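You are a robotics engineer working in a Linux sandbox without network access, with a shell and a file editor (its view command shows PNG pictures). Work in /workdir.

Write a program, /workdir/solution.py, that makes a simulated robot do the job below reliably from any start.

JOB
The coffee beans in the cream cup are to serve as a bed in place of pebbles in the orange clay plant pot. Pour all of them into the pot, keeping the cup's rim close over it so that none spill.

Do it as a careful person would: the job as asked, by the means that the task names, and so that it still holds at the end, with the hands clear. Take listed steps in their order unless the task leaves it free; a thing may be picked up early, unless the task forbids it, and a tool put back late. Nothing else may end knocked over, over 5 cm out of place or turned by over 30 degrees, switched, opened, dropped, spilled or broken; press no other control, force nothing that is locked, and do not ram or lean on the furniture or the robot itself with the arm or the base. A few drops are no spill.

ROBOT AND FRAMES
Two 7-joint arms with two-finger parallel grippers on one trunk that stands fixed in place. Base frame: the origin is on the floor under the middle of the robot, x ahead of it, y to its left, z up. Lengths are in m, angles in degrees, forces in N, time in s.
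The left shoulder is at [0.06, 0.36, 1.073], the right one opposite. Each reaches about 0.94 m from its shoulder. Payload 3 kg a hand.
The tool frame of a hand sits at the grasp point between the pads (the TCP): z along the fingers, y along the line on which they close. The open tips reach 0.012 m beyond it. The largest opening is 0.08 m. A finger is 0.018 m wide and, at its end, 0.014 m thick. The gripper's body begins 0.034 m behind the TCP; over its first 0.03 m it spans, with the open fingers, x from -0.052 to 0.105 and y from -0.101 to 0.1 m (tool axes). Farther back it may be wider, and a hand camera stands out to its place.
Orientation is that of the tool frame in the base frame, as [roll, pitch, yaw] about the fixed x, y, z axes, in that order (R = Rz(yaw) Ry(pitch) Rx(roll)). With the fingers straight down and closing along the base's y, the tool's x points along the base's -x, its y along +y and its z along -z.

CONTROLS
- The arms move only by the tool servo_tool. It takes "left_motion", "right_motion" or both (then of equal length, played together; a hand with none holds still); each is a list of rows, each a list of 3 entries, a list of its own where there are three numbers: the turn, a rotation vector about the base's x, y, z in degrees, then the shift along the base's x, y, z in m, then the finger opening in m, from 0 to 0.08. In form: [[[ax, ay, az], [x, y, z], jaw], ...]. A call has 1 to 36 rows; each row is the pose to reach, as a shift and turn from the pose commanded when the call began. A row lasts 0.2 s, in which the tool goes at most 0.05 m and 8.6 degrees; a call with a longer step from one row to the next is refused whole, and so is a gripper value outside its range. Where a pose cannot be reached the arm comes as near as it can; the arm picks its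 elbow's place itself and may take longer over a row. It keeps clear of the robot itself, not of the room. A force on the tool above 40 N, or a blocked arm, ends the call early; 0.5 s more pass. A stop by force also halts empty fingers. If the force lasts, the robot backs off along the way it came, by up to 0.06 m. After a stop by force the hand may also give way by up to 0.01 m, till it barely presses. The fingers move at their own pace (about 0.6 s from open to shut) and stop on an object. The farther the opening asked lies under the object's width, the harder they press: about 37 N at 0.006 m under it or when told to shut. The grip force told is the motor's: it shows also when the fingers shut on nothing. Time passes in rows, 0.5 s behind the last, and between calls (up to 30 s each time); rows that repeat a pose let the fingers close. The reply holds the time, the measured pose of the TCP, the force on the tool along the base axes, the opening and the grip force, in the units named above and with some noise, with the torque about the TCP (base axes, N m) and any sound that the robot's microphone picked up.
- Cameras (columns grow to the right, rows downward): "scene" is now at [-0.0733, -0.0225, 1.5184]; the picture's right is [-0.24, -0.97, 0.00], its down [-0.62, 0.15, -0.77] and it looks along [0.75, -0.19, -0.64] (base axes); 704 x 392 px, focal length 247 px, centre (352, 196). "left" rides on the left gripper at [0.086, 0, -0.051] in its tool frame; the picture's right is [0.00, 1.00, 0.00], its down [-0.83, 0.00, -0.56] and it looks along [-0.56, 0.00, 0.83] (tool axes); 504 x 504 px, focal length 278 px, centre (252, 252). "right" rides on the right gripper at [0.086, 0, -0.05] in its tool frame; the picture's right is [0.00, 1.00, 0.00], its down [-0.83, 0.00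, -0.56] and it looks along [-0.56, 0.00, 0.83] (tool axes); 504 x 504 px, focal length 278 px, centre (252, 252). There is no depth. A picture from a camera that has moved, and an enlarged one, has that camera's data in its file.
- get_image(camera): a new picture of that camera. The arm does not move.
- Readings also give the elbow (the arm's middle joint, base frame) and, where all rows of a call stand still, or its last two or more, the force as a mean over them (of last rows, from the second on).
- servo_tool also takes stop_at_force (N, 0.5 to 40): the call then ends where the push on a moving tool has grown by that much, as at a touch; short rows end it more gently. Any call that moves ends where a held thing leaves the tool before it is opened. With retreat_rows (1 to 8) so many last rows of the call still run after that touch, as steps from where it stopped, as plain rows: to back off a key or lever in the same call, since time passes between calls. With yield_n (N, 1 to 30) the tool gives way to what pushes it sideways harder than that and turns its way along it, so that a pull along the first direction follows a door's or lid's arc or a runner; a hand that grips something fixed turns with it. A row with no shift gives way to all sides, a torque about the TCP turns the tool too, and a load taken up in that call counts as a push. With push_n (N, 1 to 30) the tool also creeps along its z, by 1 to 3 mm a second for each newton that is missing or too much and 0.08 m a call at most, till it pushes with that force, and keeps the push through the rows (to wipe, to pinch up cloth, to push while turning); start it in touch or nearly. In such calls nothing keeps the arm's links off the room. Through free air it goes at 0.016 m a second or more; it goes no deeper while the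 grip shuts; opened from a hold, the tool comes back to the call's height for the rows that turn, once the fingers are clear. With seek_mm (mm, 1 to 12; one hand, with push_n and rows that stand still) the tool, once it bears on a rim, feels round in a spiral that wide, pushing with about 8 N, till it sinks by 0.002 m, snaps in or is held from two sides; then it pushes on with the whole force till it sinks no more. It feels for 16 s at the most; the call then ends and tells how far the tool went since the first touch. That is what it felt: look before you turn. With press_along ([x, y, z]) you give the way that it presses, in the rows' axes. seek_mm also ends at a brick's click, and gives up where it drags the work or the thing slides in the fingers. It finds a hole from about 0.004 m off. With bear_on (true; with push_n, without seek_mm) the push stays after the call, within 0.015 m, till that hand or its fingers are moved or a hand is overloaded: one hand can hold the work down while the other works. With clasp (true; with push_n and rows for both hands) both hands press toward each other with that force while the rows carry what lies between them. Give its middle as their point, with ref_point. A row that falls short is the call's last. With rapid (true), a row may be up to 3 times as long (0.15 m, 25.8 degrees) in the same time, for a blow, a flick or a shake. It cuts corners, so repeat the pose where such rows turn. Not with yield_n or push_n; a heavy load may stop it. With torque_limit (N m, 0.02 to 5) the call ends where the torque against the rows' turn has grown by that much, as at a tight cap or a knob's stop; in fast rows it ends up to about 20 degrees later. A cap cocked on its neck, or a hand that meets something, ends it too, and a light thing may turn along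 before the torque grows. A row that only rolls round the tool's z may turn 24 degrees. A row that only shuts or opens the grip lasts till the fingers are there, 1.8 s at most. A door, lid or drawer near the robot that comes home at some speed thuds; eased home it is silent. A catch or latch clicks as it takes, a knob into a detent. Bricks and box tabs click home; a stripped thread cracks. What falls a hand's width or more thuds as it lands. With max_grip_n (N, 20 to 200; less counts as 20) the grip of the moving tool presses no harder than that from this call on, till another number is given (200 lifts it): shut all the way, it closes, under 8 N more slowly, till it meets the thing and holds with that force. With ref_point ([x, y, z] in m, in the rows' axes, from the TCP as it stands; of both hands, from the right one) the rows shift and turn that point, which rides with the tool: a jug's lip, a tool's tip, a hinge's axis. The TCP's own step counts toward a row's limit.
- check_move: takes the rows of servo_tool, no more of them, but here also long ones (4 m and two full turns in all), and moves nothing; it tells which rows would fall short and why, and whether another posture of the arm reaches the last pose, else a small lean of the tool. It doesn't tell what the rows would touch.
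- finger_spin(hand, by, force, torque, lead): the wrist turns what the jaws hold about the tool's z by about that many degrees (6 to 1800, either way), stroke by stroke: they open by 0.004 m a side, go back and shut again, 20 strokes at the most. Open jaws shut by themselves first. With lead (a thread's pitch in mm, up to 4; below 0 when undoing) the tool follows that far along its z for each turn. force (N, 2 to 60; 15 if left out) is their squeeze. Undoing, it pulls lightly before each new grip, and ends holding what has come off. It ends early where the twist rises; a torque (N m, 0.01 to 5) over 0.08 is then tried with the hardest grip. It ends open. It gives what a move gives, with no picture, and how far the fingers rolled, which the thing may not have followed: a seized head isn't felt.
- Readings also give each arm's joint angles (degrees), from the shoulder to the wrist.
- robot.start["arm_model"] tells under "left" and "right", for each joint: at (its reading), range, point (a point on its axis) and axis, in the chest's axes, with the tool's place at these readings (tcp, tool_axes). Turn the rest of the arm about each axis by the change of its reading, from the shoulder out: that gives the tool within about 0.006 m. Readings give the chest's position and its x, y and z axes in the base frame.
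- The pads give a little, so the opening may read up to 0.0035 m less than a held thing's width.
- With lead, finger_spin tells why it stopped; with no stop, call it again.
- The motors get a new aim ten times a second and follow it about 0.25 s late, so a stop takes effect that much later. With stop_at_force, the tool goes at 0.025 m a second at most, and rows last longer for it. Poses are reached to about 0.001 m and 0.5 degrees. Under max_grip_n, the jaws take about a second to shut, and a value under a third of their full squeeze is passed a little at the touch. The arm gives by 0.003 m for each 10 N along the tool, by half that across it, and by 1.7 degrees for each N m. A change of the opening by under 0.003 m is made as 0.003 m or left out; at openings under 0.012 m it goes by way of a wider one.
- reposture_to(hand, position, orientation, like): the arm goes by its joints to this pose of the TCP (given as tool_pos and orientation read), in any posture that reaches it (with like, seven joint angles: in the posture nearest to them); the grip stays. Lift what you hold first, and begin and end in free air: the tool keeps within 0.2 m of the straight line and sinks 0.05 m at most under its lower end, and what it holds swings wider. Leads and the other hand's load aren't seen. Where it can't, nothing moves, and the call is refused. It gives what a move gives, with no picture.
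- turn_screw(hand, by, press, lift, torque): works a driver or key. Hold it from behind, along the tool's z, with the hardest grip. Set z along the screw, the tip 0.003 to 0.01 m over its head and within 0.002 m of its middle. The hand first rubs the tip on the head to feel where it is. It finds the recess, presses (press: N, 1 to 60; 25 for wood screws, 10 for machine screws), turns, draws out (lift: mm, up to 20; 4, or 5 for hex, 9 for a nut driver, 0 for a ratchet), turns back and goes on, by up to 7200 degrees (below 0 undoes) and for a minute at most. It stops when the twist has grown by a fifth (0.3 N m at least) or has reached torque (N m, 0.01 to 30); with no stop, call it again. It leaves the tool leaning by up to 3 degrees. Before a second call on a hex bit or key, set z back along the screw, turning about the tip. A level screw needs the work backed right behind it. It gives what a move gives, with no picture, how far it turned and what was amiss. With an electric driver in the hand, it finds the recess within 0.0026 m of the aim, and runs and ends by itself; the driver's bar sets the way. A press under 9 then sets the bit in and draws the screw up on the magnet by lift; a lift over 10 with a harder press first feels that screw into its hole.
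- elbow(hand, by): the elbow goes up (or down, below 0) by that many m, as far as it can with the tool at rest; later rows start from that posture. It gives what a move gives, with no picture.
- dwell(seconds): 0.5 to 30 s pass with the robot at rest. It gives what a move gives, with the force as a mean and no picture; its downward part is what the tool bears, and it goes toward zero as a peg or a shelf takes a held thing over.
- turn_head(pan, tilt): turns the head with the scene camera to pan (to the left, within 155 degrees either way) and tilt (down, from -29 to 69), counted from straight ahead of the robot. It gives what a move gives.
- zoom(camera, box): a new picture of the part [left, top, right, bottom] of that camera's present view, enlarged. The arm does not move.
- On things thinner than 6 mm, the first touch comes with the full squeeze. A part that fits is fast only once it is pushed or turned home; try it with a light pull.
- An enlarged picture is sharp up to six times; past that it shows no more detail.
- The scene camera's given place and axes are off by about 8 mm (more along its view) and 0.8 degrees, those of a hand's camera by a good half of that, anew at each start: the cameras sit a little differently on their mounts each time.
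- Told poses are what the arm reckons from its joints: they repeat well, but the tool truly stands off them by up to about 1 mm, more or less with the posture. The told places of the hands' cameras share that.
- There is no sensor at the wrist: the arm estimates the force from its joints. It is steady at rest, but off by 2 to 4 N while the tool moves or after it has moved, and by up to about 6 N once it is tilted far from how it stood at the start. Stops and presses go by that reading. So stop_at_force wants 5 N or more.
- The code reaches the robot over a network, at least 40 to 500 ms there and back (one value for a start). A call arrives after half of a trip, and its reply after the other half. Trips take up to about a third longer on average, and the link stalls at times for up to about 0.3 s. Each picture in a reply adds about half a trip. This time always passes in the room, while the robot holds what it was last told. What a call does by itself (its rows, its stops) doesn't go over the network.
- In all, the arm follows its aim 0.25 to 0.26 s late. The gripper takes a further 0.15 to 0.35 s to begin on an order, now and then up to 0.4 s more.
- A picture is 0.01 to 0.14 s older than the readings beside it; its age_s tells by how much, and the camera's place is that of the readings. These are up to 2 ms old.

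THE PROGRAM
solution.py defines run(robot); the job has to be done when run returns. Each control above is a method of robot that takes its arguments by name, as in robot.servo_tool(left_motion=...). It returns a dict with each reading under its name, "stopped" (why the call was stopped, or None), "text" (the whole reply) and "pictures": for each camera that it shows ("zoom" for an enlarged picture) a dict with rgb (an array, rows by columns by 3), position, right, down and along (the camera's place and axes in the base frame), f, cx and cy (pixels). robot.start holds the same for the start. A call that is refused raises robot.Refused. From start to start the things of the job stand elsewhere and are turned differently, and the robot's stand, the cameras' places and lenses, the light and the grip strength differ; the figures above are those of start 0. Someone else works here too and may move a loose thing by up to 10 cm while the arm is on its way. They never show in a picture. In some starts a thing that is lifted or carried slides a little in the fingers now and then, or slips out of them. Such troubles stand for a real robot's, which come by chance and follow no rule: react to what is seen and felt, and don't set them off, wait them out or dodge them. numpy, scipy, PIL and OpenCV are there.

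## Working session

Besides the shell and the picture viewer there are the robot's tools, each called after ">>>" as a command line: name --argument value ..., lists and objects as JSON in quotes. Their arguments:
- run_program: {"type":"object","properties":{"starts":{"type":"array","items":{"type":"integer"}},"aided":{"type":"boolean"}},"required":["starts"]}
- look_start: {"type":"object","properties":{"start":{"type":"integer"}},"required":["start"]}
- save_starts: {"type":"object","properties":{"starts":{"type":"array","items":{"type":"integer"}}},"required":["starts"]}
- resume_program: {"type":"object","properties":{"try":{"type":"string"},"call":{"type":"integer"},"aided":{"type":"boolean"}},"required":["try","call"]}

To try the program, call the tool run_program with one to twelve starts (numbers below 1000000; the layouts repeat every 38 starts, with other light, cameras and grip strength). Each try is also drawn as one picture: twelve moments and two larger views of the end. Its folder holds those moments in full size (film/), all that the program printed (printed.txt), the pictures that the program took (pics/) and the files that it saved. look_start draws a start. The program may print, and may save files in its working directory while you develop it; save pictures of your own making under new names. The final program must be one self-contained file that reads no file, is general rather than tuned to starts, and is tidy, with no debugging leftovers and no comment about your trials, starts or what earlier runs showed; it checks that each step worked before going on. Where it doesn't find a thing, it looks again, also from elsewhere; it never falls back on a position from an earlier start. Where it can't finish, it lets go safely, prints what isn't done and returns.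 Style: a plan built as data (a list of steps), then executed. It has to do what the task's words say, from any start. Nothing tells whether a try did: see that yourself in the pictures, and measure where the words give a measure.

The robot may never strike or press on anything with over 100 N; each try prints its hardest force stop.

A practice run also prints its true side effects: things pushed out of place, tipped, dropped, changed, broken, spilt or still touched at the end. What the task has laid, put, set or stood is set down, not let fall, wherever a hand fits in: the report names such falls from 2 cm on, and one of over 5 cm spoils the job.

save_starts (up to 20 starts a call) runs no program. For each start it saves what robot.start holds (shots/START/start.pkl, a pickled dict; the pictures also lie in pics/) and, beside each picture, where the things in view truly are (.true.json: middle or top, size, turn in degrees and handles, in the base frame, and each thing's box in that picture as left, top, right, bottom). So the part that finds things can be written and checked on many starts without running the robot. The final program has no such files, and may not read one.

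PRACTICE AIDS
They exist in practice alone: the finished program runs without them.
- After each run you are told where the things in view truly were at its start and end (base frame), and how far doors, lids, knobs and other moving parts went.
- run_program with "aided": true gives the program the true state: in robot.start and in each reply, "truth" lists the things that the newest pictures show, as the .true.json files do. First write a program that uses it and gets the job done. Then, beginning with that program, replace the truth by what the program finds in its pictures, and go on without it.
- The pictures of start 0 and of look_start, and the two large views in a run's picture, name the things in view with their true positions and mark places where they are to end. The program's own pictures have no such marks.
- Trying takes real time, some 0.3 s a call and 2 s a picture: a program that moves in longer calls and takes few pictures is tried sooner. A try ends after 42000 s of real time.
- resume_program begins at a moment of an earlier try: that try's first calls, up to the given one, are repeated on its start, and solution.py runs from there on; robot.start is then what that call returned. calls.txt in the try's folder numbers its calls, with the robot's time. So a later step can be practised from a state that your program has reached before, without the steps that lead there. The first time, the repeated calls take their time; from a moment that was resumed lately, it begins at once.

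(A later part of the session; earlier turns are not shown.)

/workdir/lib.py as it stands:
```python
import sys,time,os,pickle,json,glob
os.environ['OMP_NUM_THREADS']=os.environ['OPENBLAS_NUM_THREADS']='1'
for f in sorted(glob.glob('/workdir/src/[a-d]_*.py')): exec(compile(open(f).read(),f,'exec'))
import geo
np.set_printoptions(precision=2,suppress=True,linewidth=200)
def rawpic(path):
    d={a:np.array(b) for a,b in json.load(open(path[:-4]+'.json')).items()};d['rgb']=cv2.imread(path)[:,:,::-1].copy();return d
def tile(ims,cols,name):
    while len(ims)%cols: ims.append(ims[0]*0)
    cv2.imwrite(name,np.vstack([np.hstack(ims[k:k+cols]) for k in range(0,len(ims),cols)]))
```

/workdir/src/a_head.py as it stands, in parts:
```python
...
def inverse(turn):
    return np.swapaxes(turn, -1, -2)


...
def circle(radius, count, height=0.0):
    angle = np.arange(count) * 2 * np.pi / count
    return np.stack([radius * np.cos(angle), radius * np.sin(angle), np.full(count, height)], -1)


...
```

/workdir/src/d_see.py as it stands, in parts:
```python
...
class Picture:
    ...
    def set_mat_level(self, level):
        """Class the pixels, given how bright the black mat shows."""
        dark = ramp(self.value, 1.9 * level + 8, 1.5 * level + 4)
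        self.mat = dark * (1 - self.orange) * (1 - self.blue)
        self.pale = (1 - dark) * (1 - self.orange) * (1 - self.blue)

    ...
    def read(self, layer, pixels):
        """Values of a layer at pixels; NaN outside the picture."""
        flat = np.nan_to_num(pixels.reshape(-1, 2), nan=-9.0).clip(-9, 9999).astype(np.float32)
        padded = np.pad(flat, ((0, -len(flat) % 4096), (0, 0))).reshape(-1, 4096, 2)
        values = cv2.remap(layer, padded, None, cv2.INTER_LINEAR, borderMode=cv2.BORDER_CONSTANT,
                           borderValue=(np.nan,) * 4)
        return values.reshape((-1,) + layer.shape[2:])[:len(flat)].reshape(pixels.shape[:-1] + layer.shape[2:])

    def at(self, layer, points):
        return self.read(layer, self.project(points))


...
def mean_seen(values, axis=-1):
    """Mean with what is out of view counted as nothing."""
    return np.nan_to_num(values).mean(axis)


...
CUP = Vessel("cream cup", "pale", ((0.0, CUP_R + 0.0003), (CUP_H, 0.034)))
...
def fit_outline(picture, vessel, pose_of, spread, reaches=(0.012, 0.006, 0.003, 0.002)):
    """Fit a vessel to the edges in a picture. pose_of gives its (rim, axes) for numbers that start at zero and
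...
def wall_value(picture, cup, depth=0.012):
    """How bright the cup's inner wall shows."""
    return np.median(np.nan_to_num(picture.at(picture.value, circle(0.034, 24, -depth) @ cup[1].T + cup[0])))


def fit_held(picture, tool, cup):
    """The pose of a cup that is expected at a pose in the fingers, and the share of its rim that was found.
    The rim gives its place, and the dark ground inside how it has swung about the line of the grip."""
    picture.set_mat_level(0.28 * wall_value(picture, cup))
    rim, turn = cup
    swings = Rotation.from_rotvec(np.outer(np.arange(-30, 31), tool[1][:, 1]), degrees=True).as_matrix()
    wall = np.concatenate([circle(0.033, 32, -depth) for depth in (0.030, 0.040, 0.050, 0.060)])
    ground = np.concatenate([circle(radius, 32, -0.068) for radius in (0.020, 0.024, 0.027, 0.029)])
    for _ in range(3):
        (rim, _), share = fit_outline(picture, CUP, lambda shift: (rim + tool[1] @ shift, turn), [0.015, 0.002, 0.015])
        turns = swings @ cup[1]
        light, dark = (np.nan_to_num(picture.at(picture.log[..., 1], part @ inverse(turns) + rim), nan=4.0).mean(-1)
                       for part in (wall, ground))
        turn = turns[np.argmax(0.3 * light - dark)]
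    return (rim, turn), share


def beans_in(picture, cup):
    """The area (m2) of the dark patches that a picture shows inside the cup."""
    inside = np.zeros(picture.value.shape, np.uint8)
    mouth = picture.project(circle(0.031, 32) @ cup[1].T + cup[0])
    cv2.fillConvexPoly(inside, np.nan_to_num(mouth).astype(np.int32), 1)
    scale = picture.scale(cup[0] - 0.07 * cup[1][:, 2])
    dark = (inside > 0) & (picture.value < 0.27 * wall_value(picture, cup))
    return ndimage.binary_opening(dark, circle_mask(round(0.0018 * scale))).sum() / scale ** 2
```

```bash
cd /workdir && python - <<'E'
p='src/d_see.py';s=open(p).read()
old=s[s.index("    wall = np.concatenate([circle(0.033, 32"):s.index("    return (rim, turn), share\n\n\ndef beans_in")]
new='''    ground = np.concatenate([circle(0.031, 32, -depth) for depth in np.arange(0.036, 0.085, 0.004)])
    light = np.minimum(picture.value, 0.6 * wall_value(picture, cup))
    for _ in range(3):
        (rim, _), share = fit_outline(picture, CUP, lambda shift: (rim + tool[1] @ shift, turn), [0.015, 0.002, 0.015])
        turns = swings @ cup[1]
        turn = turns[np.argmin(np.nan_to_num(picture.at(light, ground @ inverse(turns) + rim), nan=light.max()).mean(-1))]
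'''
s=s.replace(old,new).replace("picture.value < 0.27 * wall","picture.value < 0.2 * wall")
open(p,'w').write(s)
E
timeout 400 python t_held.py | head -9 | sed 's/| t100[^|]*|/|/'
```

```text
39: shut -0,0 a0(0) 0.79 B5638| lift1 0,0 a0(0) 0.76 B5719| lift2 0,-1 a0(0) 0.81 B5841| over -0,-1 a0(0) 0.79 B5866| t50 -2,4 a2(-2) 0.84 B5830| t70 1,4 a10(-9) 0.80 B5790| t130 1,5 a10(-10) 0.74 B747| up 1,3 a7(7) 0.78 B107| down 1,3 a7(7) 0.80 B0|
40: shut -1,-1 a0(0) 0.89 B5076| lift1 -1,1 a-1(1) 0.98 B5080| lift2 -2,1 a-1(0) 0.96 B5217| over -1,-0 a7(-0) 0.88 B4867| t50 -2,1 a23(-1) 0.99 B4070| t70 -3,1 a24(0) 0.93 B3287| t130 -55,-11 a-11(118) 0.34 B0| up -3,-2 a17(-6) 1.00 B4558| down -4,-1 a17(-6) 0.96 B4643|
42: shut -0,1 a1(1) 0.86 B4953| lift1 -1,1 a1(1) 0.86 B4998| lift2 -1,1 a1(2) 0.79 B5077| over -0,1 a2(1) 0.89 B5159| t50 -0,3 a4(-4) 0.94 B4688| t70 0,4 a4(-5) 0.90 B4273| t130 1,5 a8(-8) 0.81 B1200| up 0,2 a4(3) 0.95 B0| down -1,1 a-3(-2) 1.00 B88|
43: shut 0,1 a2(2) 0.93 B4864| lift1 0,1 a3(3) 0.91 B4898| lift2 0,1 a2(2) 0.91 B5105| over 0,1 a2(2) 0.85 B4929| t50 0,1 a3(-2) 0.99 B3695| t70 -1,4 a7(-5) 0.93 B3643| t130 -0,1 a4(-3) 0.76 B0| up 1,1 a5(3) 0.94 B0| down 4,-15 a-30(28) 0.25 B0|
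46: shut 1,1 a1(1) 0.83 B5059| lift1 0,1 a1(1) 0.82 B5202| lift2 1,1 a2(2) 0.75 B5237| over 0,1 a1(1) 0.79 B5198| t50 1,2 a3(-3) 0.82 B4750| t70 3,4 a9(-8) 0.82 B4493| t130 6,8 a19(-18) 0.55 B1004| up 4,4 a15(15) 0.81 B0| down -4,-10 a-5(5) 0.58 B0|
47: shut -0,1 a1(1) 0.76 B5131| lift1 -0,1 a2(0) 0.76 B5172| lift2 -1,1 a2(2) 0.71 B5156| over -0,1 a1(-1) 0.73 B5418| t50 0,1 a2(-2) 0.79 B4437| t70 1,3 a5(-4) 0.78 B3733| t130 19,20 a30(-27) 0.50 B0| up 1,3 a6(6) 0.73 B0| down 0,1 a3(3) 0.76 B0|
48: shut 0,2 a0(0) 0.81 B5368| lift1 -0,1 a0(-1) 0.82 B5369| lift2 -1,1 a0(0) 0.81 B5410| over 0,-0 a0(0) 0.81 B5319| t50 1,1 a1(-1) 0.82 B4662| t70 3,4 a7(-6) 0.79 B3939| t130 5,8 a18(-17) 0.63 B1637| up -4,-9 a-12(12) 0.78 B0| down -0,2 a2(2) 0.80 B0|
51: shut 1,-1 a0(0) 0.81 B4816| lift1 1,-1 a0(0) 0.79 B4848| lift2 -0,0 a-1(1) 0.85 B4992| over -0,2 a0(0) 0.91 B5065| t50 1,1 a4(-3) 0.96 B4083| t70 2,1 a6(-5) 0.96 B3651| t130 -3,-11 a-13(16) 0.67 B0| up 1,2 a7(3) 0.91 B0| down 1,2 a5(4) 0.96 B0|
69: shut 0,-1 a3(3) 0.88 B5499| lift1 -0,-0 a3(2) 0.82 B5423| lift2 -1,1 a3(3) 0.78 B5593| over -1,-2 a0(0) 0.90 B5432| t50 -2,1 a4(-3) 0.90 B4739| t70 -1,3 a7(-6) 0.91 B4875| t130 -2,8 a7(-6) 0.70 B1574| up 0,1 a7(5) 0.89 B0| down 0,-0 a0(-3) 0.97 B0|
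```

```bash
cd /workdir && python - <<'E'
p='src/d_see.py';s=open(p).read()
old=s[s.index("    ground = np.concatenate([circle(0.031, 32"):s.index("    return (rim, turn), share\n\n\ndef beans_in")]
new='''    rings = np.array([[circle(radius, 32, -depth) for radius in (0.033, 0.027)] for depth in np.arange(0.02, 0.08, 0.004)])
    for _ in range(3):
        (rim, _), share = fit_outline(picture, CUP, lambda shift: (rim + tool[1] @ shift, turn), [0.015, 0.002, 0.015])
        turns = swings @ cup[1]
        light = picture.at(picture.log[..., 1], rings @ inverse(turns)[:, None, None] + rim)
        turn = turns[np.argmax(mean_seen(np.tanh(light[:, :, 0] - light[:, :, 1])).max(-1))]
'''
s=s.replace(old,new).replace("picture.value < 0.2 * wall","picture.value < 0.18 * wall")
open(p,'w').write(s)
E
timeout 400 python t_held.py | head -9 | sed 's/| t100[^|]*|/|/; s/ B[0-9]\{4\}//g'
```

```text
39: shut 0,-0 a-2(2) 0.81| lift1 0,-8 a-16(16) 0.80| lift2 -0,-7 a-12(12) 0.79| over -1,-8 a-13(13) 0.69| t50 -1,-2 a-8(7) 0.83| t70 1,5 a11(-10) 0.79| t130 -0,-1 a-2(2) 0.79 B576| up 0,-2 a-3(3) 0.78 B79| down 0,-1 a-2(2) 0.79 B0|
40: shut -1,-3 a-5(5) 0.89| lift1 -0,-4 a-8(8) 0.90| lift2 -4,-3 a-8(7) 0.86| over -2,-1 a5(-2) 0.87| t50 1,1 a29(-6) 0.94| t70 1,1 a30(-5) 0.81| t130 -52,-15 a-23(129) 0.30 B0| up -1,-0 a23(-0) 1.00| down -1,0 a23(0) 0.94|
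42: shut -1,-2 a-4(4) 0.84| lift1 -1,-1 a-4(4) 0.82| lift2 -1,-1 a-3(3) 0.75| over -0,-2 a-4(3) 0.85| t50 -0,-1 a-3(3) 0.93| t70 -0,2 a0(-1) 0.93| t130 0,0 a-1(0) 0.89| up -0,-1 a-3(2) 0.86 B0| down -1,-2 a-8(3) 0.99 B57|
43: shut 0,-4 a-5(5) 0.92| lift1 0,-4 a-5(5) 0.91| lift2 1,-4 a-6(6) 0.92| over 0,-5 a-9(9) 0.90| t50 1,-3 a-3(4) 0.94| t70 -0,-2 a-2(3) 0.97| t130 0,0 a1(-1) 0.85 B0| up 1,-1 a2(0) 0.90 B0| down -0,-0 a2(0) 1.00 B0|
46: shut 0,-1 a-3(3) 0.83| lift1 -0,0 a-1(1) 0.82| lift2 0,-1 a-3(3) 0.77| over -1,-2 a-4(4) 0.79| t50 0,0 a-1(1) 0.82| t70 4,4 a12(-11) 0.83| t130 -1,1 a-3(3) 0.56 B942| up -1,-1 a-1(1) 0.80 B0| down 0,-1 a-1(1) 0.81 B0|
47: shut -0,-1 a-5(5) 0.78| lift1 -1,-3 a-6(6) 0.76| lift2 -2,-2 a-7(7) 0.73| over -1,-2 a-7(7) 0.82| t50 0,1 a1(-1) 0.79| t70 1,4 a7(-6) 0.78| t130 0,-0 a-2(2) 0.74 B0| up -0,-0 a-3(3) 0.79 B0| down -0,-1 a-2(2) 0.76 B0|
48: shut -0,-0 a-4(4) 0.85| lift1 -1,-1 a-4(3) 0.84| lift2 -1,0 a-3(3) 0.82| over -0,-2 a-3(3) 0.80| t50 1,0 a0(-0) 0.82| t70 2,4 a8(-7) 0.80| t130 -2,1 a-3(3) 0.63| up 1,0 a-1(1) 0.79 B0| down -1,0 a-2(2) 0.84 B0|
51: shut 1,-4 a-7(7) 0.84| lift1 0,-4 a-8(8) 0.86| lift2 0,-5 a-9(9) 0.87| over -0,-4 a-9(9) 0.95| t50 1,-1 a-1(1) 0.96| t70 1,-1 a2(-2) 0.95| t130 0,-3 a3(1) 0.83 B0| up 0,-0 a2(-2) 0.95 B0| down 1,-1 a-1(-0) 0.89 B0|
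69: shut 0,-7 a-10(10) 0.80| lift1 -0,-8 a-10(11) 0.86| lift2 -1,-6 a-8(8) 0.74| over -0,-7 a-8(8) 0.88| t50 -1,-3 a-3(3) 0.95| t70 -1,-0 a0(1) 0.96| t130 -2,2 a-2(2) 0.84| up -1,-3 a-1(-1) 0.93 B0| down 0,-3 a-5(2) 0.95 B0|
```

```bash
cd /workdir && python - <<'E'
p='src/d_see.py';s=open(p).read()
old=s[s.index("def fit_held"):s.index("def beans_in")]
new='''def fit_held(picture, tool, cup):
    """The pose of a cup that is expected at a pose in the fingers, and the share of its rim that was found.
    The rim gives its place; the beans, or the bare bottom, show how it has swung about the line of the grip."""
    def brightness(points, turns, most):
        values = picture.at(picture.value, points @ inverse(turns) + rim) / (wall + 1)
        return np.fmin(values, most).mean(-1)

    rim, turn = cup
    wall = wall_value(picture, cup)
    picture.set_mat_level(0.28 * wall)
    turns = Rotation.from_rotvec(np.outer(np.arange(-30, 31), tool[1][:, 1]), degrees=True).as_matrix() @ turn
    lower_wall = np.concatenate([circle(0.031, 32, -depth) for depth in np.arange(0.036, 0.085, 0.004)])
    bottom = np.concatenate([circle(radius, 32, -0.074) for radius in (0.025, 0.027, 0.029, 0.031)])
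    for _ in range(3):
        (rim, _), share = fit_outline(picture, CUP, lambda shift: (rim + tool[1] @ shift, turn), [0.015, 0.002, 0.015])
        turn = turns[np.argmin(brightness(lower_wall, turns, 0.3) + 0.5 * brightness(bottom, turns, 0.7))]
    return (rim, turn), share


'''
s=s.replace(old,new)
open(p,'w').write(s)
E
timeout 400 python t_held.py | head -9 | sed 's/| t100[^|]*|/|/; s/ B[0-9]\{4\}//g'
```

```text
39: shut 0,1 a3(3) 0.80| lift1 1,1 a3(3) 0.79| lift2 0,-1 a0(0) 0.81| over -0,-1 a0(0) 0.79| t50 -2,4 a2(-2) 0.84| t70 1,4 a9(-9) 0.80| t130 -0,1 a2(-2) 0.81 B593| up 0,-0 a1(1) 0.78 B80| down 0,0 a1(1) 0.79 B0|
40: shut -1,-0 a1(1) 0.89| lift1 -1,1 a-1(1) 0.98| lift2 -2,1 a-1(0) 0.96| over -1,-1 a7(-0) 0.88| t50 -3,0 a22(-0) 0.98| t70 -3,1 a24(0) 0.91| t130 -56,-14 a-15(122) 0.33 B0| up -3,-2 a18(-5) 1.00| down -4,-1 a17(-6) 0.96|
42: shut -0,1 a1(1) 0.86| lift1 -1,1 a1(1) 0.86| lift2 -0,1 a2(3) 0.80| over -0,2 a3(2) 0.89| t50 -0,2 a3(-3) 0.95| t70 -0,4 a4(-5) 0.89| t130 0,2 a2(-2) 0.89| up 0,1 a1(-0) 0.93 B0| down -1,1 a-3(-2) 1.00 B57|
43: shut 0,1 a3(3) 0.92| lift1 0,1 a3(3) 0.91| lift2 0,1 a3(3) 0.92| over 0,1 a3(3) 0.85| t50 0,1 a3(-2) 0.99| t70 -1,4 a7(-5) 0.93| t130 -0,1 a2(-2) 0.89 B0| up 1,-0 a3(1) 0.92 B0| down -0,0 a3(1) 1.00 B0|
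46: shut 1,1 a1(1) 0.83| lift1 0,1 a1(1) 0.82| lift2 1,1 a2(2) 0.75| over 0,1 a1(1) 0.79| t50 1,2 a4(-4) 0.83| t70 2,3 a9(-8) 0.82| t130 3,6 a13(-12) 0.54 B944| up -0,0 a1(1) 0.81 B0| down 0,-1 a-2(2) 0.81 B0|
47: shut -0,2 a2(2) 0.76| lift1 -0,1 a3(1) 0.77| lift2 -1,2 a3(3) 0.70| over 0,3 a4(2) 0.73| t50 1,2 a3(-3) 0.80| t70 1,3 a5(-4) 0.78| t130 0,0 a-1(1) 0.76 B0| up 0,1 a0(0) 0.73 B0| down -0,0 a1(1) 0.76 B0|
48: shut 0,2 a0(0) 0.81| lift1 -0,1 a0(-1) 0.82| lift2 -1,1 a0(0) 0.81| over 1,0 a1(1) 0.82| t50 1,1 a1(-1) 0.82| t70 2,4 a7(-6) 0.80| t130 -1,3 a0(0) 0.65| up 1,1 a1(1) 0.79 B0| down -0,1 a0(0) 0.82 B0|
51: shut 1,-0 a1(1) 0.82| lift1 1,-0 a1(1) 0.81| lift2 -0,0 a-1(1) 0.85| over -0,2 a0(0) 0.91| t50 1,1 a4(-3) 0.96| t70 2,2 a7(-6) 0.96| t130 -0,-3 a2(2) 0.83 B0| up 1,1 a4(-0) 0.95 B0| down 1,1 a2(1) 0.92 B0|
69: shut 0,-0 a4(4) 0.89| lift1 -0,0 a4(3) 0.83| lift2 -1,2 a4(4) 0.77| over -0,-0 a4(4) 0.87| t50 -2,0 a3(-3) 0.92| t70 -0,4 a7(-6) 0.91| t130 -2,4 a1(-1) 0.88| up -0,-1 a4(2) 0.91 B0| down 0,-1 a-1(-2) 0.95 B0|
```

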